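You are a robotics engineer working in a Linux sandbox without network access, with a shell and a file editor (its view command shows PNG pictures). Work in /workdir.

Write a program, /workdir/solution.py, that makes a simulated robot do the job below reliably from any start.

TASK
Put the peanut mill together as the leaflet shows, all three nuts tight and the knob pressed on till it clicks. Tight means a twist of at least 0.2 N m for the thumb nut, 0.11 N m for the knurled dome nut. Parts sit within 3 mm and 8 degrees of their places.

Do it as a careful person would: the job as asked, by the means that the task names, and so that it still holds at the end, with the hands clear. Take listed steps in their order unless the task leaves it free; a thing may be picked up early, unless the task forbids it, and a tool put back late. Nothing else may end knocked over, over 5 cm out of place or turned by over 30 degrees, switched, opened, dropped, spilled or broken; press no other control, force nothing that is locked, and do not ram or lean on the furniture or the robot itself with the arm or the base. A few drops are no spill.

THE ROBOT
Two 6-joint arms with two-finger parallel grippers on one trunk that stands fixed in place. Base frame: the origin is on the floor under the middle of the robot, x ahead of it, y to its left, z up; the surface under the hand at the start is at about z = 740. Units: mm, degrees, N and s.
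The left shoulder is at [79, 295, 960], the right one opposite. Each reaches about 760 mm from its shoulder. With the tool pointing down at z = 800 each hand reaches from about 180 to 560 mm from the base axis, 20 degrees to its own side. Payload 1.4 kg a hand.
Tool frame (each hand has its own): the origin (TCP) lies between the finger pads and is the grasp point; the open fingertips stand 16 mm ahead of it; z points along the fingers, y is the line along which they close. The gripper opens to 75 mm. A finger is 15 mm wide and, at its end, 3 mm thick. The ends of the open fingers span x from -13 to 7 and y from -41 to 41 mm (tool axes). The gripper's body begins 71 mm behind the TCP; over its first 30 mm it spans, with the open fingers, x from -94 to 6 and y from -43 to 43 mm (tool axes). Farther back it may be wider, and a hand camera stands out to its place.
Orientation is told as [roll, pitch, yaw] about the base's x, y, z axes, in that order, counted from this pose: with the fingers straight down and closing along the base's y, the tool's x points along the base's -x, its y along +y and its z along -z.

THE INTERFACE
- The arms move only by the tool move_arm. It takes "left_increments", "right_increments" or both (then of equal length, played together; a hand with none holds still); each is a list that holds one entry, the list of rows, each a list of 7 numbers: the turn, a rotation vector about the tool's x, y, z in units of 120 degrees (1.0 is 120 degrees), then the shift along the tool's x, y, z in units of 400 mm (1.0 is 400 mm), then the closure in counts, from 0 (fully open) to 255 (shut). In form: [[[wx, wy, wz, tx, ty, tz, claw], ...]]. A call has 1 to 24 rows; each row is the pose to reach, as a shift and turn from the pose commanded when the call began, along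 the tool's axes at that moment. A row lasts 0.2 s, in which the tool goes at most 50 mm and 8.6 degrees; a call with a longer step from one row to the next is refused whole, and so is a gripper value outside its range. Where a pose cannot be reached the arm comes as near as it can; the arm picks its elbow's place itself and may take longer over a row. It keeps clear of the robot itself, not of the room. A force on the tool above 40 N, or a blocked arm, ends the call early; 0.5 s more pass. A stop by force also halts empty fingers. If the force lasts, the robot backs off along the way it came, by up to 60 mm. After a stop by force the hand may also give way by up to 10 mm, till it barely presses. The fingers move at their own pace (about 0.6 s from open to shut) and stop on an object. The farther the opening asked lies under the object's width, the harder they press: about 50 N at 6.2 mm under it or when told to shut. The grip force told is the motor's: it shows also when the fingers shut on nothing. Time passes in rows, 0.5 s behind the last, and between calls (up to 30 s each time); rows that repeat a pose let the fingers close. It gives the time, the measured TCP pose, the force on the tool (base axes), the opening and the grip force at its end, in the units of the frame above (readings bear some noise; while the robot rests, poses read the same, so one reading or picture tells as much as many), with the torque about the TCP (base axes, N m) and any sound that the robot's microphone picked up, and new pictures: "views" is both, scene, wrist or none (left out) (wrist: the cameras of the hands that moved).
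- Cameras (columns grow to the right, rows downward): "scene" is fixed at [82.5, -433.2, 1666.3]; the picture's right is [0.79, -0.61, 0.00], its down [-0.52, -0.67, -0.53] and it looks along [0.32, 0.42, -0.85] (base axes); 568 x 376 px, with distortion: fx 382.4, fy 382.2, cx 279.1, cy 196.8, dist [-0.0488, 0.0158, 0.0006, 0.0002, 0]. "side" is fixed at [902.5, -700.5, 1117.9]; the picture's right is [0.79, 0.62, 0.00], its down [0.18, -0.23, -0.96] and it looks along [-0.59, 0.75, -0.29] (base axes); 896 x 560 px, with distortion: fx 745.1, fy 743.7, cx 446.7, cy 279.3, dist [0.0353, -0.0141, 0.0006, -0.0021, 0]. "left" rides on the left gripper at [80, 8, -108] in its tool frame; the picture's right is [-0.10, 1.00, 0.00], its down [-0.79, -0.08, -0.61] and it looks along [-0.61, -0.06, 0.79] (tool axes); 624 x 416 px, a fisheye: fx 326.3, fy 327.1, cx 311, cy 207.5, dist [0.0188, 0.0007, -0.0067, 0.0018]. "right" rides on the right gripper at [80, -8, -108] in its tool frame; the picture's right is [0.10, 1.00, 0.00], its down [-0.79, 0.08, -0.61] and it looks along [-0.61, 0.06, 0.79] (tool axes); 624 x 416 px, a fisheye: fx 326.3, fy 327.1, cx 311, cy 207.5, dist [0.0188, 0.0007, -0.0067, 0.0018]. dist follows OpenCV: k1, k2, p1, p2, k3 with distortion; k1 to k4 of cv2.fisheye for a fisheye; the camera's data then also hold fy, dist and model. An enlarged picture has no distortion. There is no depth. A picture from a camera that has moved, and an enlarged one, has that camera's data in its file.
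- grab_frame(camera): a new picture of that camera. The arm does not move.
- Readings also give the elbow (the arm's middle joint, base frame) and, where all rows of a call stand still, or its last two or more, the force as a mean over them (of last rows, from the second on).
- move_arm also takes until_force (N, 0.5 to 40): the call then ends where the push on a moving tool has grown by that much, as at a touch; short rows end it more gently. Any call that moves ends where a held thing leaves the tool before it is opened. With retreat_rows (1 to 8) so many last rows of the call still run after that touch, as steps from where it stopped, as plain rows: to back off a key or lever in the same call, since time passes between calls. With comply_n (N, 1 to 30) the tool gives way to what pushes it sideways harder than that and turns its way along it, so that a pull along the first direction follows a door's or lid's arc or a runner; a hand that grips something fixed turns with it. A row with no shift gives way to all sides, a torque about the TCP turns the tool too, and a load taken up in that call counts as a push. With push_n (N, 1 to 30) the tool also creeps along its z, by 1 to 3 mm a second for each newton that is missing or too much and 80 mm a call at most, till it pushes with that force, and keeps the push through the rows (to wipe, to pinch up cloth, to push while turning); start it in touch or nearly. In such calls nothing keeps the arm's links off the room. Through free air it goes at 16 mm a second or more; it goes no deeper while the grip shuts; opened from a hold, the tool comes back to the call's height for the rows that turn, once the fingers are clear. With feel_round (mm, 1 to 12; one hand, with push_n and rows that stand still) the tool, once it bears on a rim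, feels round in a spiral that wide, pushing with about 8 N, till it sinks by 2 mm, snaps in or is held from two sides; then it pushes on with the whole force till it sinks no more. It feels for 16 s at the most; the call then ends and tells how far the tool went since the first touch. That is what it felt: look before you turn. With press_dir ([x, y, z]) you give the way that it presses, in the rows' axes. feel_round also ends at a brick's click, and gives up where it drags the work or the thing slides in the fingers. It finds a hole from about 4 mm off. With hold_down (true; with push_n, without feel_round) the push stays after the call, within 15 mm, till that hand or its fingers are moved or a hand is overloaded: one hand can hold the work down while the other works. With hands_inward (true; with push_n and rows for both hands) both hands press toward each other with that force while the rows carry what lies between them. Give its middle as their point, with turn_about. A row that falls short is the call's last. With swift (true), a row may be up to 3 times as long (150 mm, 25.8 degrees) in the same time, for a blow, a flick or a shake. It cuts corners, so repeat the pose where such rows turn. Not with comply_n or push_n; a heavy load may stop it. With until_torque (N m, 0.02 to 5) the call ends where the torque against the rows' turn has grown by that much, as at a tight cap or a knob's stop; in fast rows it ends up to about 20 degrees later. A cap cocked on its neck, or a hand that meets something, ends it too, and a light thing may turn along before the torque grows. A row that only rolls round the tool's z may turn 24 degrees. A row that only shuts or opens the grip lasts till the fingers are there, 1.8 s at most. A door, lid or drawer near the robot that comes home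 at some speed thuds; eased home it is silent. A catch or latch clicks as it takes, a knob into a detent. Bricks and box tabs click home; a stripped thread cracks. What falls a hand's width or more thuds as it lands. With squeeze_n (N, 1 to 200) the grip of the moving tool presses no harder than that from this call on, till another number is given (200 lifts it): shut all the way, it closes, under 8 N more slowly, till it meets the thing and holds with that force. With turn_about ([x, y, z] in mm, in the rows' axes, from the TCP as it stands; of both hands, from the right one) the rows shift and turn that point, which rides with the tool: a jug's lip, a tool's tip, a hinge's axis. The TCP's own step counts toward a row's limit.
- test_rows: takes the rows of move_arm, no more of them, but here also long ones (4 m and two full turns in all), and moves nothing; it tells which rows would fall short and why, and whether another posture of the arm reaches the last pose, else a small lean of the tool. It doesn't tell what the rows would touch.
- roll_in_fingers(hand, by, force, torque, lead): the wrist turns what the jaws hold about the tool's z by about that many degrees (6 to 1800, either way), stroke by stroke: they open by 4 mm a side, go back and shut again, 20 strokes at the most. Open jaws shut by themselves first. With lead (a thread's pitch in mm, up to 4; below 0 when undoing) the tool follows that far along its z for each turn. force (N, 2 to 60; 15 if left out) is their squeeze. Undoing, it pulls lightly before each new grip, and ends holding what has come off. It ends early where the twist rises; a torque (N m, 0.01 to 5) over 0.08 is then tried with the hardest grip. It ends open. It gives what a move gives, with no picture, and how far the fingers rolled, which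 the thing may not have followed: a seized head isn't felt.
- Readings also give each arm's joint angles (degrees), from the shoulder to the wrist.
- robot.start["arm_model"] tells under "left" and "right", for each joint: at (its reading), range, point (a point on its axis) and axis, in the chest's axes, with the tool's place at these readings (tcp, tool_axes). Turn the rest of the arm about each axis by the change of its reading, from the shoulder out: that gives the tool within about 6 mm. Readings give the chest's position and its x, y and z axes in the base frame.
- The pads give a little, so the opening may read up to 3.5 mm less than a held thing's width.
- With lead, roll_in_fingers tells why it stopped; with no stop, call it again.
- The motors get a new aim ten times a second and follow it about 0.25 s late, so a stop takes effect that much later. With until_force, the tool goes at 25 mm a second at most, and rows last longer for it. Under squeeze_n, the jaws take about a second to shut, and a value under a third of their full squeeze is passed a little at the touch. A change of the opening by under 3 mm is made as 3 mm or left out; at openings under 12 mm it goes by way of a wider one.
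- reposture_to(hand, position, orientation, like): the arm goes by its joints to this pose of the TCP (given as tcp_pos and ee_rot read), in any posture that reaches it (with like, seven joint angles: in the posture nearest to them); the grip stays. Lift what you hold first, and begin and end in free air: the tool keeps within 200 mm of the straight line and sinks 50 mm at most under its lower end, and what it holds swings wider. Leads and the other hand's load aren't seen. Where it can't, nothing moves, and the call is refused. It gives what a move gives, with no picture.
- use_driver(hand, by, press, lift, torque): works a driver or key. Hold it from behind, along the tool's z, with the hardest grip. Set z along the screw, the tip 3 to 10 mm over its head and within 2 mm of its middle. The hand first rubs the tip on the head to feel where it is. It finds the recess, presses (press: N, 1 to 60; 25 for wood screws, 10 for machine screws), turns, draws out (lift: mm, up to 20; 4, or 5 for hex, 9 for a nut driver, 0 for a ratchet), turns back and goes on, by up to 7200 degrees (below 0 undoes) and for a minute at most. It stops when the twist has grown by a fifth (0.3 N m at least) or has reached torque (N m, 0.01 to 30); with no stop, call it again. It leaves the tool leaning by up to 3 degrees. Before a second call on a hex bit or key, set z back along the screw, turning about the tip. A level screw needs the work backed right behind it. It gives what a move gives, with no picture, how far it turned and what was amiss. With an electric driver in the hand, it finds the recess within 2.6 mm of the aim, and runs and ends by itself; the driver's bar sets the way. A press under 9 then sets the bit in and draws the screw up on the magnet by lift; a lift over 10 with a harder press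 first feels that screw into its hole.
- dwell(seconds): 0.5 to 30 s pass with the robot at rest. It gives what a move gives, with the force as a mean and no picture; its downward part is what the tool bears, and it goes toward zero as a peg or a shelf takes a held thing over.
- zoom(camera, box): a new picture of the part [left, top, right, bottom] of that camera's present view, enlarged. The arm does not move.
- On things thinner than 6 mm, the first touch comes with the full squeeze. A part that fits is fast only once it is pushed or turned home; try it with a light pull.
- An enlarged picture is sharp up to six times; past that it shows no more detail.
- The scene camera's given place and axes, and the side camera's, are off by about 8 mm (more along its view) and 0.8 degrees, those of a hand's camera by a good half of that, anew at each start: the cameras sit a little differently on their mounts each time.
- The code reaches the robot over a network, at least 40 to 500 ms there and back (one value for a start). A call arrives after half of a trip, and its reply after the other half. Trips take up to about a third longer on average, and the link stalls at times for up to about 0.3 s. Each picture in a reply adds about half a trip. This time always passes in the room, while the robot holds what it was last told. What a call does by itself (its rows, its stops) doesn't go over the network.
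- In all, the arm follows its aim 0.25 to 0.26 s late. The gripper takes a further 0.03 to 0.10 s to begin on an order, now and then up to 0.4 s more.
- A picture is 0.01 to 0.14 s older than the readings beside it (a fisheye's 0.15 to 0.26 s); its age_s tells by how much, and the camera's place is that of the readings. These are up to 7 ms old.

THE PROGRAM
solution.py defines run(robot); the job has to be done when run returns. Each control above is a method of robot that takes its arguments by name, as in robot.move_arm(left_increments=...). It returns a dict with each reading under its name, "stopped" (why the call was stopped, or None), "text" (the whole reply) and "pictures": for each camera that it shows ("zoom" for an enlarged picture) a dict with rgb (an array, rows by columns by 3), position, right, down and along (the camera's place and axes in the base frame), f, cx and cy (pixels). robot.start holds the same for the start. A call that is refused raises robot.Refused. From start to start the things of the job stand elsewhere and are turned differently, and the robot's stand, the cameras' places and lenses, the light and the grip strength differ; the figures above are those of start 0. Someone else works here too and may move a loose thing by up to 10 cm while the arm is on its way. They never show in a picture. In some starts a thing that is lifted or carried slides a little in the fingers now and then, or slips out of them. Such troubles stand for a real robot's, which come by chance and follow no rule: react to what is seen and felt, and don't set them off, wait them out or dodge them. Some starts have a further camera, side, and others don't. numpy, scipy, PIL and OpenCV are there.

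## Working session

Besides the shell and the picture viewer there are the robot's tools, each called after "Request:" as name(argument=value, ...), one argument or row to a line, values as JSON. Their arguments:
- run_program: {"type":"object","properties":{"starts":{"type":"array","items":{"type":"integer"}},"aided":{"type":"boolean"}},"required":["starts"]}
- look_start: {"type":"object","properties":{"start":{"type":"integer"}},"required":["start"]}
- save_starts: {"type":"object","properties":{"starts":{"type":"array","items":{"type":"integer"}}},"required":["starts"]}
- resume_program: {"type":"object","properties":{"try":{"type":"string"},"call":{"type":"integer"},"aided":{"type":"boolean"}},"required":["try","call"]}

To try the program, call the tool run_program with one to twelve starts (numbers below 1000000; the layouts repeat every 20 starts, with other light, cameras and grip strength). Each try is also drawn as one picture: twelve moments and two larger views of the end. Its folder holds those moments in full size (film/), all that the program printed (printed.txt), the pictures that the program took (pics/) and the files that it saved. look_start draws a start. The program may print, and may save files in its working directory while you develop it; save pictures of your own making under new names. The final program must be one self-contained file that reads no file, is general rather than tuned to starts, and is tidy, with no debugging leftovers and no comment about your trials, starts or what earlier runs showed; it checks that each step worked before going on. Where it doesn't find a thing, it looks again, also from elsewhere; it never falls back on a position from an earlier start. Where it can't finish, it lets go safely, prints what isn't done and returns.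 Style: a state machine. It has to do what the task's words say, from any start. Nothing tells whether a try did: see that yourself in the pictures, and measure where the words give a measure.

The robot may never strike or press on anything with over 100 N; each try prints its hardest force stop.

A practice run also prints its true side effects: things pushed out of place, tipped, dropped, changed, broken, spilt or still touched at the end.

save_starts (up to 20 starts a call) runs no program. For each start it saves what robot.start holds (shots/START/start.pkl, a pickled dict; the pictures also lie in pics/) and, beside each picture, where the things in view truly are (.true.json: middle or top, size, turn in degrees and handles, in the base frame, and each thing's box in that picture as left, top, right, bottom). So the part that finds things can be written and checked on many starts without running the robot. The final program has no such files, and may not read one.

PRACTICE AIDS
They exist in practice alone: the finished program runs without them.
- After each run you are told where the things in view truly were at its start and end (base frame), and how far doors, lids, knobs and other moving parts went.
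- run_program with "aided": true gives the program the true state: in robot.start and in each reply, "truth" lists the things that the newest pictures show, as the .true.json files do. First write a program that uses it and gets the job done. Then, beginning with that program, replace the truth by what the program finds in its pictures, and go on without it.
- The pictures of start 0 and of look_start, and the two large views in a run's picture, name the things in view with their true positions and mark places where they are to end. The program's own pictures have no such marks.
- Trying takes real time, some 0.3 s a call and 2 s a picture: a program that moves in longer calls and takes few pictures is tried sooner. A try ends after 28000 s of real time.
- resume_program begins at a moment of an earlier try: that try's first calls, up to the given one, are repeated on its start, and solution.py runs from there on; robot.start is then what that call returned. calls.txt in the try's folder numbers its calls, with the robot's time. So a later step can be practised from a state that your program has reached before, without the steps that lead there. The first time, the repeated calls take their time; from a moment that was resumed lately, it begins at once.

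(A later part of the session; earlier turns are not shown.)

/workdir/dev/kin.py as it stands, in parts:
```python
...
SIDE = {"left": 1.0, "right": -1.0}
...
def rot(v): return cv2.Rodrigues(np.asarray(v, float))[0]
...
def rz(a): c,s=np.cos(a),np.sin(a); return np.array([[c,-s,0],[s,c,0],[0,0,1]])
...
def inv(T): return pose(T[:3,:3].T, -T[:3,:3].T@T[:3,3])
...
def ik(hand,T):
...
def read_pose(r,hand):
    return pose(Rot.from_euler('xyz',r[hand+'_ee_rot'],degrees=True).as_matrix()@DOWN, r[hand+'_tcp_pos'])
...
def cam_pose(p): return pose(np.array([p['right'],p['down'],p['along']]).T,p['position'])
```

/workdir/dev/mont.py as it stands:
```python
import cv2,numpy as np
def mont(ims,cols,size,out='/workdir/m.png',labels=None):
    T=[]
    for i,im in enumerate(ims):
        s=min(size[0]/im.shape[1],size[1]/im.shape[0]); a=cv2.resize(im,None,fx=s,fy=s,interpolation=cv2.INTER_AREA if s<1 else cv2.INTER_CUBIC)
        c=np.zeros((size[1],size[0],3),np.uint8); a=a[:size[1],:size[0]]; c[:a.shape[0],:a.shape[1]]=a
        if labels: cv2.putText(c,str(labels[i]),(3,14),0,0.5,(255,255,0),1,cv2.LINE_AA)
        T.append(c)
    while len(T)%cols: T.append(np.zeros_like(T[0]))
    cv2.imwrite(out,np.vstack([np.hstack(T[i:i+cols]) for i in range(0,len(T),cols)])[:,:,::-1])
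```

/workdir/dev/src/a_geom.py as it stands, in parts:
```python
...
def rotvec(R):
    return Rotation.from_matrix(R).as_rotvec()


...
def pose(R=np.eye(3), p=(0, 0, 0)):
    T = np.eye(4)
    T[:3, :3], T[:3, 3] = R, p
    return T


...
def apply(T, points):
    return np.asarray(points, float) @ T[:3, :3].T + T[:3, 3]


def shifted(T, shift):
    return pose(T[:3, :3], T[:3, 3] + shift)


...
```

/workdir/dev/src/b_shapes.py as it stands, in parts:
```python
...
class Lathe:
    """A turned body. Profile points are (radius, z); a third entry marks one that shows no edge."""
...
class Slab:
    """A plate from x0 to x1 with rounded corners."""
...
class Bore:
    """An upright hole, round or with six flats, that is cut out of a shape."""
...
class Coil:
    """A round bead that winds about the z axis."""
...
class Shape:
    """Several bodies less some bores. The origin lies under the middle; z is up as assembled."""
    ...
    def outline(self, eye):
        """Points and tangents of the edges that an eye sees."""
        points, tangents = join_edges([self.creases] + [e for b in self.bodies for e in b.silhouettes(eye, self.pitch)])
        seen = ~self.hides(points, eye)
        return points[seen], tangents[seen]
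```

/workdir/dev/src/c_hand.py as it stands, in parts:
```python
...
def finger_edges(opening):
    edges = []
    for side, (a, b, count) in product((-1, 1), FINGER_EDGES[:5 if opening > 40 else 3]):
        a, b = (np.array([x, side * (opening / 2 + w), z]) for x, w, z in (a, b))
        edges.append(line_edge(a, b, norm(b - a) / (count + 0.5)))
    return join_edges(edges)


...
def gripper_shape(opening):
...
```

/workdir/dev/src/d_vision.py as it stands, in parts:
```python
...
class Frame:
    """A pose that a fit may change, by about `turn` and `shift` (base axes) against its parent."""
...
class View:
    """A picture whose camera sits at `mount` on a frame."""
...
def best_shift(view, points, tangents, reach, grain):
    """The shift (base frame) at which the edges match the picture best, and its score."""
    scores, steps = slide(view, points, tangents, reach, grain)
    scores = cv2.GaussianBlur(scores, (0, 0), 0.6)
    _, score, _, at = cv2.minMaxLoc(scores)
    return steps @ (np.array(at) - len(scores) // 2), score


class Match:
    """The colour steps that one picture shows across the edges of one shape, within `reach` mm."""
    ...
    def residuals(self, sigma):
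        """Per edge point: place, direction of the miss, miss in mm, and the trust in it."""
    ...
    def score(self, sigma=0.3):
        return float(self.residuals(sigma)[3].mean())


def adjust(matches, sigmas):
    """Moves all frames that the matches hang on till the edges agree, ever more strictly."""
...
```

View /workdir/m.png

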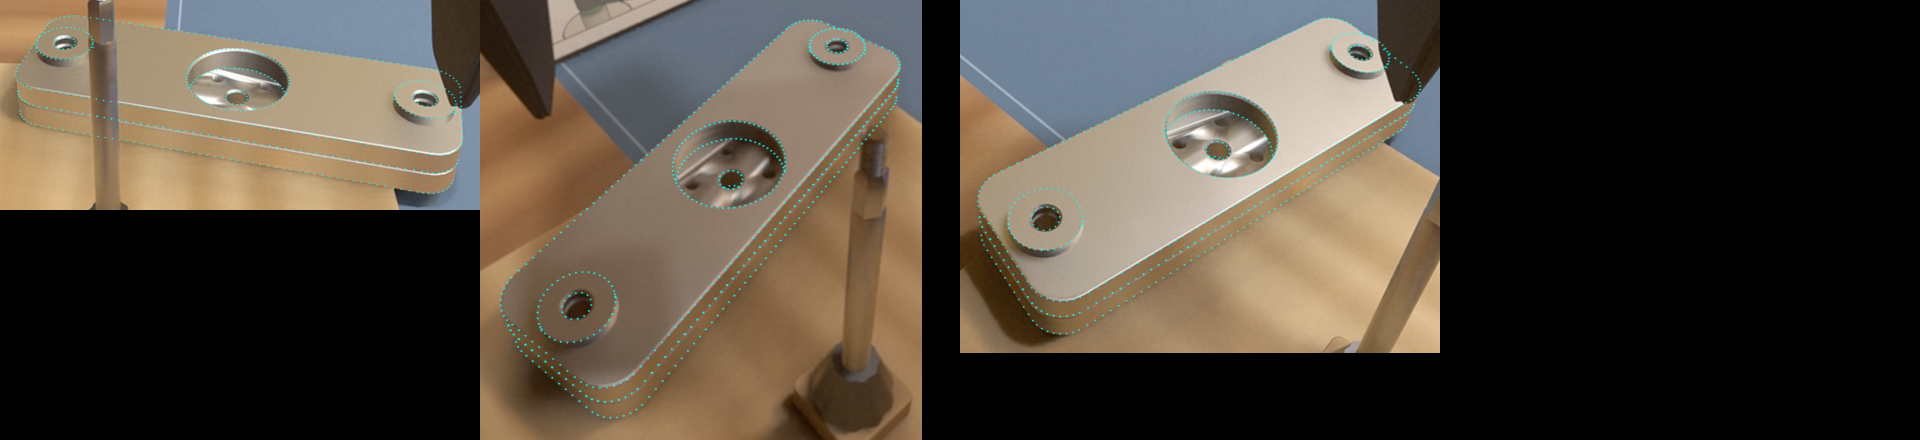

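```bash
cd /workdir/dev && cat > src/c_parts.py <<'E'
# ----------------------------------------------------------------------------
# The parts.
# ----------------------------------------------------------------------------

SOFT = None
POST_X = 75.0
POSTS = (-POST_X, POST_X)
POST = [(0, 14), (11, 14, SOFT), (8.2, 19, SOFT), (8.2, 68), (3.8, 68, SOFT), (3.8, 115, SOFT), (3, 116), (0, 116)]
SHAPES = {
    "stand": Shape([Slab(-100, 100, 110, 14.2, 1, 13.7)] + [Lathe(POST, x) for x in POSTS], [Bore(0, 26.6, 10, 13.7)], 2.0),
    "cup": Shape([Lathe([(0, 0), (26, 0.4), (26, 53.6), (24.1, 53.6), (24, 2, SOFT), (0, 2)])], pitch=2.0, clear=True),
    "deck": Shape([Slab(-89.8, 89.8, 55.6, 12, 0.4, 10.4), Slab(-89.8, 89.8, 55.6, 12, 10.4, 19.8)]
                  + [Lathe([(0, 19), (11.9, 19, SOFT), (11.9, 24), (0, 24)], x) for x in POSTS],
                  [Bore(0, 21, 10, 19.8), Bore(0, 4.5, 0, 10)] + [Bore(x, 4.5, 0, 24) for x in POSTS], 2.0),
    "ring": Shape([Lathe([(14, 0), (20, 0.5), (20, 18.8), (19.1, 20), (14.5, 20), (14, 19, SOFT)])]),
    "shaft": Shape([Lathe([(0, 10), (12.2, 10.5), (5.9, 30, SOFT), (3.95, 30, SOFT), (3.95, 109), (2.95, 109, SOFT), (2.95, 121), (0, 121)])]),
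    "auger": Shape([Lathe([(4.4, 0), (7, 0), (7, 30), (4.4, 30)]), Coil(7.6, 2.6, 6.5, 4, 26)], pitch=0.8),
    "seal": Shape([Lathe([(20.8, 0.5), (27.15, 0.5), (27.15, 3.5), (20.8, 3.5)])], pitch=1.6),
    "hopper": Shape([Lathe([(21, 0), (27, 0), (27, 10, SOFT), (30.1, 26.8, SOFT), (30.1, 50.6), (27.7, 50.6), (28, 26, SOFT)]),
                     Slab(22, 89.2, 25.9, 6.3, 0, 5.1), Slab(-89.2, -22, 25.9, 6.3, 0, 5.1)], [Bore(x, 4.5, 0, 5.1) for x in POSTS], 2.0),
    "nut": Shape([Lathe([(4, 0), (9, 0), (9, 4.8, SOFT), (13.55, 4.8), (13.55, 13.8), (12.6, 15), (4.75, 15)])], pitch=1.0),
    "lid": Shape([Lathe([(4.5, 0), (27, 0), (27, 6.5, SOFT), (30, 6.5), (30, 9.8), (11, 9.8), (11, 24), (4.4, 24)])], pitch=1.6),
    "spacer": Shape([Lathe([(4.4, 0.4), (10.05, 0.4), (10.05, 4.6), (4.4, 4.6)])], pitch=0.8),
    "crank": Shape([Lathe([(0, 0), (10.9, 0), (10.9, 12.1), (0, 12.1)]), Slab(6, 77, 12, 0.5, 0, 5),
                    Lathe([(0, 4), (4, 4, SOFT), (4, 22.6), (0, 22.6)], 68.3)], [Bore(0, 3.9, 0, 12.1, True)], 1.0),
    "dome": Shape([Lathe([(0, 12), (3.5, 12, SOFT), (3.5, 0), (12.2, 0), (12.2, 11.2), (10.1, 15.2), (5.5, 17.2, SOFT), (0, 18)])], pitch=1.0),
    "knob": Shape([Lathe([(0, 18), (4, 18, SOFT), (4, 0), (10, 0), (13.65, 26, SOFT), (11.1, 34.6), (6, 36.4, SOFT), (0, 37)])], pitch=1.0),
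    "board": Shape([Slab(-110, 110, 280, 12, 0, 9)], pitch=4.0),
}
E
python3 t6.py 0 board 2>&1 | head -1
cat > t7.py <<'E'
from lib import *
def fingers_mount(h,P):
    tool=Frame(np.eye(4)); F=Frame(inv(kin.read_pose(P[0]['r'],h))@kin.cam_pose(P[0]),0.3*DEG,6); T0=F.T.copy()
    vs=[(View(p,F),p['r'][h+'_opening']) for p in P]
    v,g=vs[0]; Pp,tt=finger_edges(g); sc,d=max(((sc,d+F.T[:3,2]*k) for k in range(-24,25,2) for d,sc in [best_shift(v,Pp+F.T[:3,2]*k,tt,12,0.5)]),key=lambda a:a[0]); F.T=shifted(F.T,-d); F.pivot=F.T[:3,3].copy(); F.moved[3:]=-d
    for reach,sg in [(3,1.5),(2,.8),(1.5,.5),(1,.3),(1,.2),(1,.15)]:
        M=[Match(v,tool,*finger_edges(g),reach,weight=3) for v,g in vs]; adjust(M,[sg]*3)
    return T0,F.T,info(M,0.15,F.T[:3,3])
def info(M,sigma,pivot):
    H=np.zeros((6,6))
    for m in M:
        W,N,miss,tr=m.residuals(sigma); J=np.c_[np.cross(W-pivot,N),N]; H+=J.T@(J*(m.weight*tr/(0.25+m.pixel**2+sigma**2))[:,None])
    return H
if __name__=='__main__':
  for run in sys.argv[1:]:
    L=pickle.load(open(f'/workdir/runs/{run}/log.pkl','rb'))
    mounts={h:fingers_mount(h,[p for p in L if p['kind']=='pic' and p['cam']==h and p['tag']=='fingers']) for h in ('left','right')}
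    things,S=pickle.load(open(f'/workdir/runs/{run}/cams.pkl','rb'))
    things=[(n,Frame(T,[0,0,0.3*DEG],[0.3,0.3,0.05])) for n,T in things if n!='shaft']
    for s in S:
        s['F']=Frame(s['Ct'],2*DEG,8); s['V']=[View(p,s['F']) for p in s['pics'] if p['tag']!='fingers' or 'dist' in p]
    for reach,sig in ((4,[1.5,1,.7]),(2,[.7,.5,.4]),(1.5,[.4,.3,.3])):
        for s in S:
            G=s['F'].T@inv(mounts[s['h']][1]); oth=[(gripper_shape(75),G)]
            s['M']=[Match(v,f,P,t,reach,weight=0.3 if n=='board' else 1) for v in s['V'] for n,f in things for P,t in [v.outline(SHAPES[n],f.T,oth)] if len(P)>10]
        adjust([m for s in S for m in s['M'] if s['score']>0.6],sig)
    out=[]
    for s in S:
        if s['score']>0.6:
            sc=np.average([m.score(0.3) for m in s['M']],weights=[len(m.points) for m in s['M']])
            out.append(dict(h=s['h'],C=s['C'],T=s['T'],q=s['q'],Ct=s['F'].T,H=info(s['M'],0.3,s['F'].T[:3,3]),score=sc,tag=s['pics'][-1]['tag'],r=s['pics'][0]['r']))
    pickle.dump((mounts,out,[p for p in L if p['kind']=='move']),open(f'/workdir/runs/{run}/cams2.pkl','wb'))
    print(run,[round(s['score'],2) for s in out])
E
(python3 t7.py 008_start5 008_start8 008_start9 > /tmp/a.txt &  python3 t7.py 008_start12 008_start16 008_start19 > /tmp/b.txt; wait); cat /tmp/a.txt /tmp/b.txt | sed 's/np.float64//g' | cut -c1-400
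```

```text
Traceback (most recent call last):
008_start5 [(0.75), (0.74), (0.75), (0.76), (0.75), (0.74), (0.75), (0.75), (0.76), (0.74), (0.74), (0.73), (0.71), (0.74), (0.73), (0.72), (0.73), (0.74), (0.69), (0.69), (0.71), (0.72), (0.71), (0.68), (0.69), (0.72), (0.72), (0.74), (0.77), (0.71), (0.74), (0.75)]
008_start8 [(0.76), (0.73), (0.76), (0.76), (0.75), (0.76), (0.76), (0.75), (0.75), (0.76), (0.73), (0.75), (0.74), (0.72), (0.73), (0.73), (0.74), (0.77), (0.78), (0.76), (0.75), (0.74), (0.74), (0.75), (0.73), (0.77), (0.75), (0.76), (0.77), (0.75), (0.76), (0.77)]
008_start9 [(0.77), (0.77), (0.73), (0.75), (0.76), (0.76), (0.75), (0.76), (0.75), (0.75), (0.75), (0.74), (0.74), (0.74), (0.75), (0.77), (0.77), (0.76), (0.77), (0.73), (0.74), (0.72), (0.74), (0.74), (0.74), (0.74), (0.76), (0.77), (0.76), (0.75), (0.75), (0.78), (0.77)]
008_start12 [(0.78), (0.8), (0.79), (0.77), (0.78), (0.78), (0.77), (0.78), (0.77), (0.78), (0.8), (0.78), (0.75), (0.78), (0.78), (0.77), (0.78), (0.78), (0.78), (0.76), (0.75), (0.73), (0.77), (0.77), (0.78), (0.76)]
008_start16 [(0.75), (0.75), (0.76), (0.76), (0.73), (0.73), (0.74), (0.75), (0.73), (0.74), (0.71), (0.74), (0.75), (0.73), (0.73), (0.76), (0.74), (0.7), (0.71), (0.7), (0.72), (0.7), (0.71), (0.77), (0.72), (0.75), (0.71), (0.78), (0.78)]
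008_start19 [(0.71), (0.73), (0.75), (0.73), (0.71), (0.72), (0.74), (0.72), (0.69), (0.72), (0.7), (0.69), (0.7), (0.79), (0.76), (0.73), (0.76), (0.75), (0.75), (0.75), (0.75), (0.74), (0.74), (0.59), (0.81), (0.75), (0.77), (0.7)]
```

```bash
cd /workdir/dev && cat > t8.py <<'E'
from lib import *
from scipy.optimize import least_squares
LINKS=[(20,0,0),(0,0,264),(-60,0,245),(0,0,74),(0,0,0),(44,0,166.3)]; AX=[2,1,1,1,0,2]
def chain(h,q,E=None):
    T=pose(p=(60,300*kin.SIDE[h],960)); F=[]
    for j in range(6):
        if E is not None: T=T@pose(rot(E[j,:3]),E[j,3:])
        T=T@pose((rx,ry,rz)[AX[j]](q[j])); F.append(T); T=T@pose(p=LINKS[j])
    if E is not None: T=T@pose(rot(E[6,:3]),E[6,3:])
    return T,F
MASS=[(1,1.3,(0,0,130)),(2,0.9,(-55,0,120)),(3,0.45,(0,0,55)),(4,0.35,(0,0,0)),(5,0.75,(8,0,75))]
def torques(h,q):
    _,F=chain(h,q); t=np.zeros(6)
    for k,m,c in MASS:
        p=apply(F[k],c)
        for j in range(k+1): t[j]+=np.cross(p-F[j][:3,3],[0,0,-m*9.81e-3])@F[j][:3,AX[j]]
    return t
def load(st):
    mounts,S,mv=pickle.load(open(f'/workdir/runs/008_start{st}/cams2.pkl','rb')); out=[]
    for h in ('left','right'):
        D=[s for s in S if s['h']==h and s['score']>0.66]
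        M0=np.mean([inv(s['T'])@s['C'] for s in D],0); M0[:3,:3]=Rotation.from_matrix(M0[:3,:3]).as_matrix()
        for s in D:
            T=pose(Rotation.from_matrix(s['C'][:3,:3]@M0[:3,:3].T).as_matrix(),s['T'][:3,3]); s['qq']=kin.ik(h,T); s['tau']=torques(h,s['qq'])
            cov=np.linalg.inv(s['H']+1e-6*np.eye(6))*4+np.diag(np.r_[[0.05*DEG]*3,[0.2]*3]**2); s['W']=np.linalg.cholesky(np.linalg.inv(cov)).T
        out.append((st,h,mounts[h],D))
    return out
def fit(h,mount,D,sig,verbose=False):
    M=mount[1]; idx=np.flatnonzero(sig>0)
    def err(y):
        x=np.zeros(len(sig)); x[idx]=y*sig[idx]; E=x[:42].reshape(7,6); out=[]
        for s in D:
            q=s['qq']; q=q+x[42:48]+x[48:54]*s['tau']+x[54:60]*(q-np.mean([d['qq'] for d in D],0))
            C=chain(h,q,E)[0]@M; out.append(np.r_[rotvec(s['Ct'][:3,:3]@C[:3,:3].T),s['Ct'][:3,3]-C[:3,3]])
        return x,np.array(out)
    r=least_squares(lambda y:np.r_[np.concatenate([s['W']@e for s,e in zip(D,err(y)[1])]),y],np.zeros(len(idx)),loss='soft_l1',f_scale=2,max_nfev=12)
    return (*err(r.x),r.cost)
def sigs(turn=0,shift=0,scale=0,base=0):
    E=np.zeros((7,6)); E[:,:3]=turn*DEG; E[:,3:]=shift; E[6]=np.maximum(E[6],[.4*DEG]*3+[1]*3)
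    if base: E[0]=[1*DEG]*3+[4]*3
    return np.r_[E.ravel(),[3*DEG]*6,np.array([0,.3,.3,1,2,2])*DEG,[scale]*6]
if __name__=='__main__':
  for st in (5,8,9,12,16,19):
    for st,h,mount,D in load(st):
        x,E,c=fit(h,mount,D,sigs())
        print(st,h,len(D),'off',x[42:48]/DEG,'flex',x[49:54]/DEG,'tool',x[36:39]/DEG,x[39:42],round(c))
        if st==9 and h=='left':
            for s,e in zip(D,E): A=rz(s['q'][0]); print('   ',np.degrees(s['qq']).round().astype(int),s['tau'][1:],e[:3]@A/DEG,e[3:]@A,s['tag'][:8])
E
time python3 t8.py
```

```text
5 left 15 off [ 0.21  3.67 -3.33  3.78 -1.3   0.31] flex [-0.08 -0.11  0.6  -0.24  0.  ] tool [-0.    0.41  0.02] [-0.71 -0.13 -0.03] 731
5 right 17 off [ 0.16  0.35 -2.54  0.58  0.98 -0.77] flex [ 0.    0.36  0.19 -4.51  0.06] tool [ 0.38  0.53 -0.14] [ 0.21  1.24 -0.08] 346
8 left 17 off [ 0.19 -5.37  2.96 -3.57  1.78 -4.74] flex [ 0.29  0.07 -0.15  0.68 -0.  ] tool [-0.06 -0.5  -0.14] [ 0.97  0.49 -0.1 ] 768
8 right 15 off [ 0.15 -1.85  2.43 -1.42  0.26 -1.66] flex [ 0.11 -0.32  0.61  2.19  0.08] tool [ 0.02 -0.19 -0.04] [ 2.08  0.1  -0.07] 264
9 left 16 off [ 0.71  0.5   0.01  1.17 -0.09 -2.04] flex [ 0.04 -0.09  1.14  0.73  0.08] tool [0.2  0.24 0.05] [-3.6  -0.81 -1.95] 341
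    [13  7 98 66  0  5] [ 6.19  5.16  0.17  0.   -0.  ] [-0.22  0.12  0.35] [-0.82 -3.14  1.02] survey
    [ 7 19 81 56  2  6] [ 8.11  5.55  0.59 -0.01 -0.  ] [-0.35 -0.31  0.22] [ 0.79 -2.51 -0.55] survey
    [-19  24  75  59  -8 -17] [ 8.69  5.5   0.56  0.05 -0.  ] [-0.01 -0.08 -0.12] [0.31 0.1  0.69] survey
    [-41  53  39  68 -15 -36] [11.74  5.32  0.48  0.11 -0.  ] [ 0.28  0.08 -0.02] [-1.11  0.09 -0.15] mill sta
    [-29  55  33  73   7  22] [11.77  5.19  0.45 -0.04 -0.  ] [ 0.11  0.05 -0.19] [0.16 0.68 0.26] mill sta
    [-39  47  53  59 -11 -25] [11.32  5.48  0.53  0.08 -0.  ] [ 0.21  0.07 -0.05] [-1.1   0.86 -0.81] mill sta
    [-26  52  44  64  15  37] [11.7   5.4   0.49 -0.1  -0.  ] [ 0.03  0.11 -0.12] [1.24 0.57 0.19] mill sta
    [-33  42  61  54   0   1] [10.95  5.56  0.58 -0.   -0.  ] [ 0.04  0.04 -0.08] [-0.59  2.4  -0.36] mill sta
    [-26  54  37  71  14  38] [11.77  5.26  0.44 -0.09 -0.  ] [ 0.03  0.11 -0.16] [1.03 0.57 0.52] mill sta
    [-39  46  54  58 -12 -26] [11.27  5.49  0.53  0.08 -0.  ] [ 0.22  0.08 -0.07] [-1.07  0.48 -0.79] mill sta
    [10 38 68 60 -2 -3] [10.23  5.29  0.31  0.01 -0.  ] [-0.19 -0.05  0.12] [ 1.19 -4.88  2.56] catch cu
    [ -5  15 104  48   4  20] [ 7.21  5.16  0.3  -0.02 -0.  ] [-0.04 -0.05  0.31] [-0.5   0.15 -0.64] burr rin
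    [-5 35 66 63 -2 -4] [ 9.89  5.34  0.37  0.01 -0.  ] [-0.2  -0.11 -0.04] [ 0.77 -3.12  0.53] burr sha
    [ -7  -1 123  41   6  20] [ 5.03  5.21  0.41 -0.03 -0.  ] [ 0.08 -0.15  0.36] [-0.75  0.52 -1.99] feed aug
    [  4  15 103  49   0   4] [ 7.26  5.16  0.29  0.   -0.  ] [-0.28 -0.35  0.09] [-0.94 -2.8  -0.99] seal rin
    [-15  33  77  61  -1  -1] [ 9.55  5.17  0.2   0.   -0.  ] [0.05 0.17 0.14] [-0.12 -0.99  1.57] thumb nu
9 right 17 off [-0.35 -3.49  1.35 -1.92 -1.69 -1.88] flex [0.2  0.09 0.41 0.76 0.  ] tool [-0.04 -0.16 -0.02] [ 0.73 -0.07 -0.1 ] 388
12 left 16 off [ 0.36 -1.11 -0.24 -0.05  0.16 -3.41] flex [ 0.08  0.16 -0.14  0.54 -0.02] tool [-0.13 -0.11 -0.11] [-2.39  0.48 -1.02] 146
12 right 10 off [-2.81  1.82 -0.3   4.66 -3.51 -5.78] flex [ 0.02 -0.27  0.97  7.67  0.02] tool [ 1.61 -0.22 -0.3 ] [-13.85  10.17  -0.36] 379
16 left 14 off [ 0.24 -0.79 -2.05  0.14  0.64  2.42] flex [ 0.08  0.38 -0.32 -4.    0.03] tool [-0.26  0.45  0.13] [ 0.31 -0.77 -0.77] 153
16 right 15 off [-0.7  -0.2  -1.46  0.29 -0.31  1.14] flex [ 0.04  0.31  0.12 -0.1   0.17] tool [ 0.34  0.12 -0.16] [-2.28  2.16 -1.8 ] 138
19 left 13 off [ 0.11  3.02 -2.2   2.77 -0.58  1.68] flex [-0.12 -0.08  0.66 -0.55  0.  ] tool [-0.05  0.18  0.07] [-0.96 -0.34 -0.06] 456
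19 right 14 off [ 1.15  0.68 -0.73  0.17  3.82 -0.03] flex [-0.04  0.07  0.19 -1.44  0.  ] tool [-0.04  0.49 -0.02] [-0.77  0.2  -0.32] 268
real	0m8.322s
user	0m8.386s
sys	0m0.076s
```

```bash
cd /workdir/dev && cat > t9.py <<'E'
from t8 import *
def fit2(h,mount,D,sig):
    M=mount[1]; idx=np.flatnonzero(sig>0); qm=np.mean([d['qq'] for d in D],0)
    def err(y):
        x=np.zeros(len(sig)); x[idx]=y*sig[idx]; E=x[:42].reshape(7,6); out=[]
        for s in D:
            q=s['qq']; q=q+x[42:48]+x[48:54]*s['tau']+x[54:60]*(q-qm)+x[60:66]*s['dir']+x[66:72]*(q-qm)**2
            C=chain(h,q,E)[0]@M; C=shifted(C,x[72]*(C[2,3]-760)*C[:3,:3]@[0,-0.3,1.1]); out.append(np.r_[rotvec(s['Ct'][:3,:3]@C[:3,:3].T),s['Ct'][:3,3]-C[:3,3]])
        return x,np.array(out)
    r=least_squares(lambda y:np.r_[np.concatenate([s['W']@e for s,e in zip(D,err(y)[1])]),y],np.zeros(len(idx)),loss='soft_l1',f_scale=2,max_nfev=30)
    return (*err(r.x),r.cost)
def sg(back=0,quad=0,foc=0,**k): return np.r_[sigs(**k),[back*DEG]*6,[quad]*6,foc]
def loadall(sts):
  for st in sts:
    mounts,S,mv=pickle.load(open(f'/workdir/runs/008_start{st}/cams2.pkl','rb'))
    for st,h,mount,D in load(st):
        for s in D:
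            m=[m for m in mv if m['hand']==h and m['r']['time_s']<=s['r']['time_s']][-1]
            s['lag']=kin.ik(h,m['cmd'])-s['qq']
            prev=[m2 for m2 in mv if m2['hand']==h and m2['r']['time_s']<m['r']['time_s'] and norm(m2['cmd']-m['cmd'])>1e-3]
            s['dir']=np.sign(kin.ik(h,m['cmd'])-kin.ik(h,prev[-1]['cmd'])) if prev else np.sign(s['lag'])
        yield st,h,mount,D
if __name__=='__main__':
  V=dict(plain={},base=dict(base=1),scale=dict(scale=0.02),back=dict(back=0.3),foc=dict(foc=0.02),geo=dict(turn=0.5,shift=2),sq=dict(scale=.02,quad=.02),bs=dict(back=.3,scale=.02),bb=dict(back=.3,base=1),all=dict(turn=.5,shift=2,scale=.02,back=.3,foc=.02))
  for st,h,mount,D in loadall(map(int,sys.argv[1:])):
    print(st,h,len(D),{k:round(fit2(h,mount,D,sg(**v))[2]) for k,v in V.items()})
E
export OMP_NUM_THREADS=1 OPENBLAS_NUM_THREADS=1; (python3 t9.py 5 8 9 > /tmp/a.txt &  python3 t9.py 12 16 19 > /tmp/b.txt; wait); cat /tmp/a.txt /tmp/b.txt
```

```text
5 left 15 {'plain': 641, 'base': 79, 'scale': 520, 'back': 512, 'foc': 640, 'geo': 71, 'sq': 447, 'bs': 384, 'bb': 67, 'all': 53}
5 right 17 {'plain': 346, 'base': 104, 'scale': 278, 'back': 296, 'foc': 338, 'geo': 91, 'sq': 272, 'bs': 237, 'bb': 71, 'all': 42}
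8 left 17 {'plain': 718, 'base': 81, 'scale': 412, 'back': 668, 'foc': 709, 'geo': 82, 'sq': 381, 'bs': 389, 'bb': 66, 'all': 59}
8 right 15 {'plain': 264, 'base': 52, 'scale': 121, 'back': 262, 'foc': 259, 'geo': 45, 'sq': 117, 'bs': 105, 'bb': 33, 'all': 23}
9 left 16 {'plain': 341, 'base': 96, 'scale': 313, 'back': 281, 'foc': 341, 'geo': 62, 'sq': 230, 'bs': 255, 'bb': 68, 'all': 41}
9 right 17 {'plain': 347, 'base': 66, 'scale': 200, 'back': 340, 'foc': 344, 'geo': 62, 'sq': 189, 'bs': 178, 'bb': 46, 'all': 36}
12 left 16 {'plain': 146, 'base': 75, 'scale': 118, 'back': 122, 'foc': 138, 'geo': 59, 'sq': 110, 'bs': 86, 'bb': 46, 'all': 26}
12 right 10 {'plain': 377, 'base': 79, 'scale': 271, 'back': 344, 'foc': 356, 'geo': 62, 'sq': 256, 'bs': 235, 'bb': 64, 'all': 44}
16 left 14 {'plain': 153, 'base': 73, 'scale': 91, 'back': 137, 'foc': 136, 'geo': 52, 'sq': 87, 'bs': 76, 'bb': 46, 'all': 24}
16 right 15 {'plain': 138, 'base': 57, 'scale': 126, 'back': 128, 'foc': 138, 'geo': 51, 'sq': 119, 'bs': 119, 'bb': 48, 'all': 37}
19 left 13 {'plain': 373, 'base': 67, 'scale': 260, 'back': 338, 'foc': 364, 'geo': 49, 'sq': 212, 'bs': 239, 'bb': 50, 'all': 33}
19 right 14 {'plain': 267, 'base': 134, 'scale': 235, 'back': 223, 'foc': 267, 'geo': 126, 'sq': 209, 'bs': 198, 'bb': 103, 'all': 85}
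```

```bash
cd /workdir/dev && cat > t10.py <<'E'
from t9 import *
for st,h,mount,D in loadall(map(int,sys.argv[1:])):
    s=sg(back=.3,base=1); s[2]=0; s[:2]=2*DEG; s[3:6]=6
    x,E,c=fit2(h,mount,D,s)
    print(st,h[0],'base',x[:2]/DEG,x[3:6].round(1),'off',(x[42:48]/DEG).round(1),'flex',x[49:53]/DEG,'back',x[60:66]/DEG,'rms',np.sqrt((E[:,:3]**2).mean()).round(4)/DEG//.01/100,np.sqrt((E[:,3:]**2).mean()).round(2))
E
export OMP_NUM_THREADS=1 OPENBLAS_NUM_THREADS=1; (python3 t10.py 5 8 9 > /tmp/a.txt &  python3 t10.py 12 16 19 > /tmp/b.txt; wait); cat /tmp/a.txt /tmp/b.txt
```

```text
5 l base [ 0.49 -1.08] [13.  -1.7 -3.7] off [-0.1  0.5  2.6  2.8 -1.  -0.3] flex [ 0.03 -0.47  0.66  0.17] back [-0.05 -0.03 -0.02 -0.01  0.02 -0.1 ] rms 0.1 0.49
5 r base [-0.1  -1.01] [1.3 3.4 3.1] off [ 0.1  1.4  1.8  0.   1.3 -0.8] flex [-0.01 -0.32  1.06  1.55] back [-0.1   0.01  0.02  0.03 -0.02  0.  ] rms 0.13 0.69
8 l base [ 0.22 -0.88] [-16.7   3.6   1.6] off [ 1.2  0.1  2.1 -3.7  2.7 -4.1] flex [ 0.07 -0.45  0.9   1.21] back [-0.05  0.05  0.05  0.01  0.    0.03] rms 0.09 0.61
8 r base [-0.09 -0.45] [-7.6  1.   0.8] off [-0.  -0.1  0.5 -1.8  0.1 -1.8] flex [ 0.04 -0.07  0.42  0.74] back [-0.07 -0.01 -0.01  0.01 -0.04 -0.01] rms 0.1 0.65
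9 l base [ 0.17 -0.84] [ 8.   2.5 -2. ] off [ 0.1 -0.1  1.2  1.9  0.2 -2.7] flex [ 0.06 -0.17  0.38  0.13] back [-0.09  0.    0.01 -0.02 -0.09 -0.08] rms 0.09 0.55
9 r base [-0.29 -0.6 ] [-9.4 -0.9  3.9] off [-0.8  0.1  1.  -2.5 -2.3 -2.1] flex [ 0.04 -0.14  0.68  0.56] back [-0.07  0.01  0.01  0.01 -0.05  0.02] rms 0.08 0.52
12 l base [ 0.3  -0.79] [-2.   0.1  6.2] off [ 0.3  0.8  1.5 -1.4  0.2 -3.5] flex [ 0.   -0.1   0.62  1.11] back [-0.09 -0.03 -0.03  0.   -0.01 -0.03] rms 0.09 0.51
12 r base [ 0.26 -0.55] [18.6  1.5 -3.6] off [-0.7  0.9  2.9  5.  -1.8 -4. ] flex [ 0.04 -0.77  1.8   2.19] back [-0.03  0.03  0.1   0.17 -0.02 -0.03] rms 0.14 0.93
16 l base [ 0.28 -0.81] [-2.2 -1.6  6.3] off [ 0.3  1.   0.6 -0.8  0.6  2.5] flex [ 0.02 -0.06  0.41  0.29] back [-0.08 -0.03 -0.07 -0.04 -0.04 -0.05] rms 0.06 0.48
16 r base [-0.17 -0.69] [ 3.2 -1.1  1.1] off [-0.1  0.3  0.5  0.5  0.   1.6] flex [ 0.02 -0.02  0.41  1.87] back [-0.06 -0.02 -0.02 -0.01 -0.07 -0.  ] rms 0.64 2.98
19 l base [ 0.14 -0.49] [ 9.9 -2.6 -0.7] off [-0.   0.1  0.9  2.3 -0.6  1.6] flex [ 0.05 -0.15  0.49 -0.4 ] back [-0.06 -0.02  0.02  0.   -0.08 -0.04] rms 0.1 0.59
19 r base [-0.15 -0.46] [ 4.1  3.8 -1.3] off [ 0.8 -0.1  1.2  0.3  3.5 -0.2] flex [ 0.   -0.13  0.56  0.29] back [-0.1   0.06 -0.05 -0.06  0.   -0.03] rms 0.23 2.09
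```

```bash
cd /workdir/dev && cat > t10.py <<'E'
from t9 import *
def mk(bt=0,bs=0,ts=1,back=0,ws=0):
    s=sg(back=back); s[:2]=bt*DEG; s[3:6]=bs; s[39:42]=ts; s[27:30]=ws; s[9:12]=ws; return s
V=dict(tool=dict(ts=12),bshift=dict(bs=12),btilt=dict(bt=1),both=dict(bt=1,bs=12),tooltilt=dict(ts=12,bt=1),all=dict(ts=12,bt=1,bs=12),toolb=dict(ts=12,bs=12),ws=dict(ts=12,ws=8,bt=1))
for st,h,mount,D in loadall(map(int,sys.argv[1:])):
    R={k:fit2(h,mount,D,mk(back=.1,**v)) for k,v in V.items()}
    x=R['all'][0]
    print(st,h[0],{k:round(r[2]) for k,r in R.items()},x[:2]/DEG,x[3:6].round(0),x[39:42].round(0),(x[42:48]/DEG).round(1))
E
export OMP_NUM_THREADS=1 OPENBLAS_NUM_THREADS=1; (python3 t10.py 5 8 9 > /tmp/a.txt &  python3 t10.py 12 16 19 > /tmp/b.txt; wait); cat /tmp/a.txt /tmp/b.txt
```

```text
5 l {'tool': 514, 'bshift': 193, 'btilt': 370, 'both': 64, 'tooltilt': 361, 'all': 63, 'toolb': 189, 'ws': 231} [ 0.49 -1.07] [13. -2. -5.] [ 1. -0. -2.] [-0.1  0.5  2.5  2.8 -1.  -0.2]
5 r {'tool': 294, 'bshift': 194, 'btilt': 115, 'both': 71, 'tooltilt': 113, 'all': 71, 'toolb': 193, 'ws': 79} [-0.1  -1.01] [1. 3. 3.] [-1. -0. -1.] [ 0.1  1.4  1.8  0.   1.3 -0.8]
8 l {'tool': 660, 'bshift': 188, 'btilt': 639, 'both': 61, 'tooltilt': 625, 'all': 61, 'toolb': 186, 'ws': 574} [ 0.21 -0.88] [-17.   4.   2.] [-0. -0.  1.] [ 1.2  0.1  2.  -3.7  2.7 -4. ]
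8 r {'tool': 260, 'bshift': 69, 'btilt': 253, 'both': 32, 'tooltilt': 251, 'all': 32, 'toolb': 68, 'ws': 244} [-0.09 -0.45] [-8.  1.  1.] [-1.  0.  0.] [-0.  -0.1  0.4 -1.8  0.1 -1.9]
9 l {'tool': 280, 'bshift': 138, 'btilt': 198, 'both': 67, 'tooltilt': 197, 'all': 67, 'toolb': 138, 'ws': 173} [ 0.17 -0.84] [ 8.  3. -3.] [-1. -0. -1.] [ 0.1 -0.1  1.1  1.9  0.2 -2.7]
9 r {'tool': 336, 'bshift': 125, 'btilt': 315, 'both': 44, 'tooltilt': 312, 'all': 43, 'toolb': 123, 'ws': 261} [-0.28 -0.59] [-9. -1.  5.] [0. 1. 2.] [-0.8  0.   1.  -2.5 -2.2 -2.2]
12 l {'tool': 121, 'bshift': 111, 'btilt': 59, 'both': 45, 'tooltilt': 57, 'all': 44, 'toolb': 110, 'ws': 46} [ 0.3  -0.79] [-2.  0.  7.] [-1.  1.  2.] [ 0.3  0.9  1.5 -1.4  0.2 -3.6]
12 r {'tool': 315, 'bshift': 75, 'btilt': 331, 'both': 60, 'tooltilt': 304, 'all': 59, 'toolb': 74, 'ws': 230} [ 0.27 -0.54] [19.  2. -6.] [ 0. -1. -4.] [-0.7  0.8  3.1  4.7 -1.8 -4. ]
16 l {'tool': 137, 'bshift': 92, 'btilt': 66, 'both': 46, 'tooltilt': 65, 'all': 45, 'toolb': 92, 'ws': 45} [ 0.25 -0.82] [-2. -2.  7.] [0. 0. 2.] [ 0.2  1.   0.6 -0.8  0.5  2.4]
16 r {'tool': 121, 'bshift': 93, 'btilt': 74, 'both': 48, 'tooltilt': 71, 'all': 48, 'toolb': 93, 'ws': 68} [-0.16 -0.68] [ 3. -1.  1.] [-1.  0.  1.] [-0.1  0.3  0.4  0.5  0.   1.6]
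19 l {'tool': 328, 'bshift': 77, 'btilt': 265, 'both': 48, 'tooltilt': 255, 'all': 48, 'toolb': 77, 'ws': 200} [ 0.14 -0.49] [10. -3. -1.] [-0.  0. -0.] [-0.   0.1  0.9  2.3 -0.6  1.5]
19 r {'tool': 221, 'bshift': 131, 'btilt': 148, 'both': 103, 'tooltilt': 146, 'all': 102, 'toolb': 131, 'ws': 130} [-0.16 -0.45] [ 4.  4. -3.] [-0.  0. -2.] [ 0.8 -0.1  1.   0.3  3.5 -0.2]
```

```bash
cd /workdir/dev
cat > t11.py <<'E'
from t8 import *
for run in ['008_start5','008_start8','008_start9','008_start16','007_start0','007_start2']:
    L=pickle.load(open(f'/workdir/runs/{run}/log.pkl','rb'))
    for h in ('left','right'):
        M=[m for m in L if m['kind']=='move' and m['hand']==h]
        if any(m['r']['stopped'] or 'out of reach' in m['r']['text'] for m in M): continue
        qc=np.array([kin.ik(h,m['cmd']) for m in M]); qr=np.array([kin.ik(h,kin.read_pose(m['r'],h)) for m in M]); lag=(qc-qr)/DEG
        tau=np.array([torques(h,q) for q in qr]); d=np.diff(qc,axis=0)/DEG; out=[]
        for j in range(6):
            k=np.flatnonzero(abs(d[:,j])>2)+1; A=np.c_[np.sign(d[k-1,j]),np.ones(len(k))]
            if len(k)>2: c=np.linalg.lstsq(A,lag[k,j],rcond=None)[0]; out.append('%.2f %+.2f (%.2f)'%(*c,np.std(lag[k,j]-A@c)))
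        print(run[-6:],h[0],' | '.join(out))
        if run=='007_start2' and h=='right':
            for i in range(len(M)-46,len(M)): print((qc[i]-qc[-47])/DEG,(qr[i]-qc[-47])/DEG,M[i]['r'][h+'_contact_force'])
print(M[-1]['r']['text']); print({k:v for k,v in M[-1]['r'].items() if k not in('text','truth')})
E
python3 t11.py
```

```text
start5 l 0.10 +0.18 (0.10) | 0.39 -0.09 (0.33) | 0.47 -0.73 (0.49) | 0.20 +0.68 (0.40) | 0.30 +0.82 (0.12) | 0.19 -0.03 (0.24)
start5 r 0.02 -0.08 (0.10) | 0.43 -0.16 (0.43) | 0.42 -0.67 (0.49) | 0.22 +0.70 (0.35) | 0.16 -0.81 (0.12) | 0.13 -0.01 (0.15)
start8 l 0.06 -0.11 (0.14) | 0.24 -0.33 (0.30) | 0.21 +0.29 (0.43) | -0.07 -0.21 (0.30) | 0.20 -0.42 (0.19) | 0.20 -0.29 (0.17)
start8 r 0.17 +0.06 (0.13) | 0.17 -0.26 (0.31) | -0.03 +0.34 (0.68) | -0.02 -0.36 (0.42) | 0.14 +0.16 (0.17) | 0.16 -0.04 (0.14)
start9 l 0.09 +0.13 (0.14) | 0.40 -0.24 (0.34) | 0.30 -0.53 (0.52) | 0.25 +0.48 (0.31) | 0.30 +0.60 (0.16) | 0.23 -0.04 (0.17)
start9 r 0.02 -0.14 (0.16) | 0.40 -0.24 (0.43) | 0.22 -0.52 (0.45) | 0.09 +0.61 (0.31) | 0.15 -0.82 (0.14) | 0.18 -0.10 (0.22)
tart16 l 0.06 +0.14 (0.14) | 0.48 -0.04 (0.48) | 0.44 -0.70 (0.67) | 0.15 +0.64 (0.42) | 0.11 +0.72 (0.12) | 0.13 +0.11 (0.17)
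tart16 r 0.08 -0.18 (0.20) | 0.36 -0.17 (0.45) | 0.32 -0.58 (0.46) | 0.21 +0.56 (0.32) | 0.18 -0.78 (0.21) | 0.22 -0.08 (0.26)
start0 l -0.03 +0.04 (0.10) | 0.28 +0.12 (0.26) | 0.01 -0.01 (0.14)
start0 r -0.03 -0.21 (0.19) | 0.25 +0.04 (0.18) | -0.16 -0.04 (0.32) | 0.23 +0.18 (0.16) | 0.05 +0.02 (0.12) | 0.02 -0.12 (0.15)
start2 l -0.32 +0.68 (0.06) | 0.18 +0.71 (0.08) | -0.18 +0.33 (0.24)
start2 r 0.08 -0.47 (0.12) | -0.21 +0.15 (0.06) | 0.24 -0.13 (0.29) | 0.05 -0.11 (0.38) | 0.30 -0.66 (0.12) | -0.01 -0.22 (0.18)Traceback (most recent call last):
  File "/workdir/dev/t11.py", line 14, in <module>
    for i in range(len(M)-46,len(M)): print((qc[i]-qc[-47])/DEG,(qr[i]-qc[-47])/DEG,M[i]['r'][h+'_contact_force'])
                                                   ~~^^^^^
IndexError: index -47 is out of bounds for axis 0 with size 37
```

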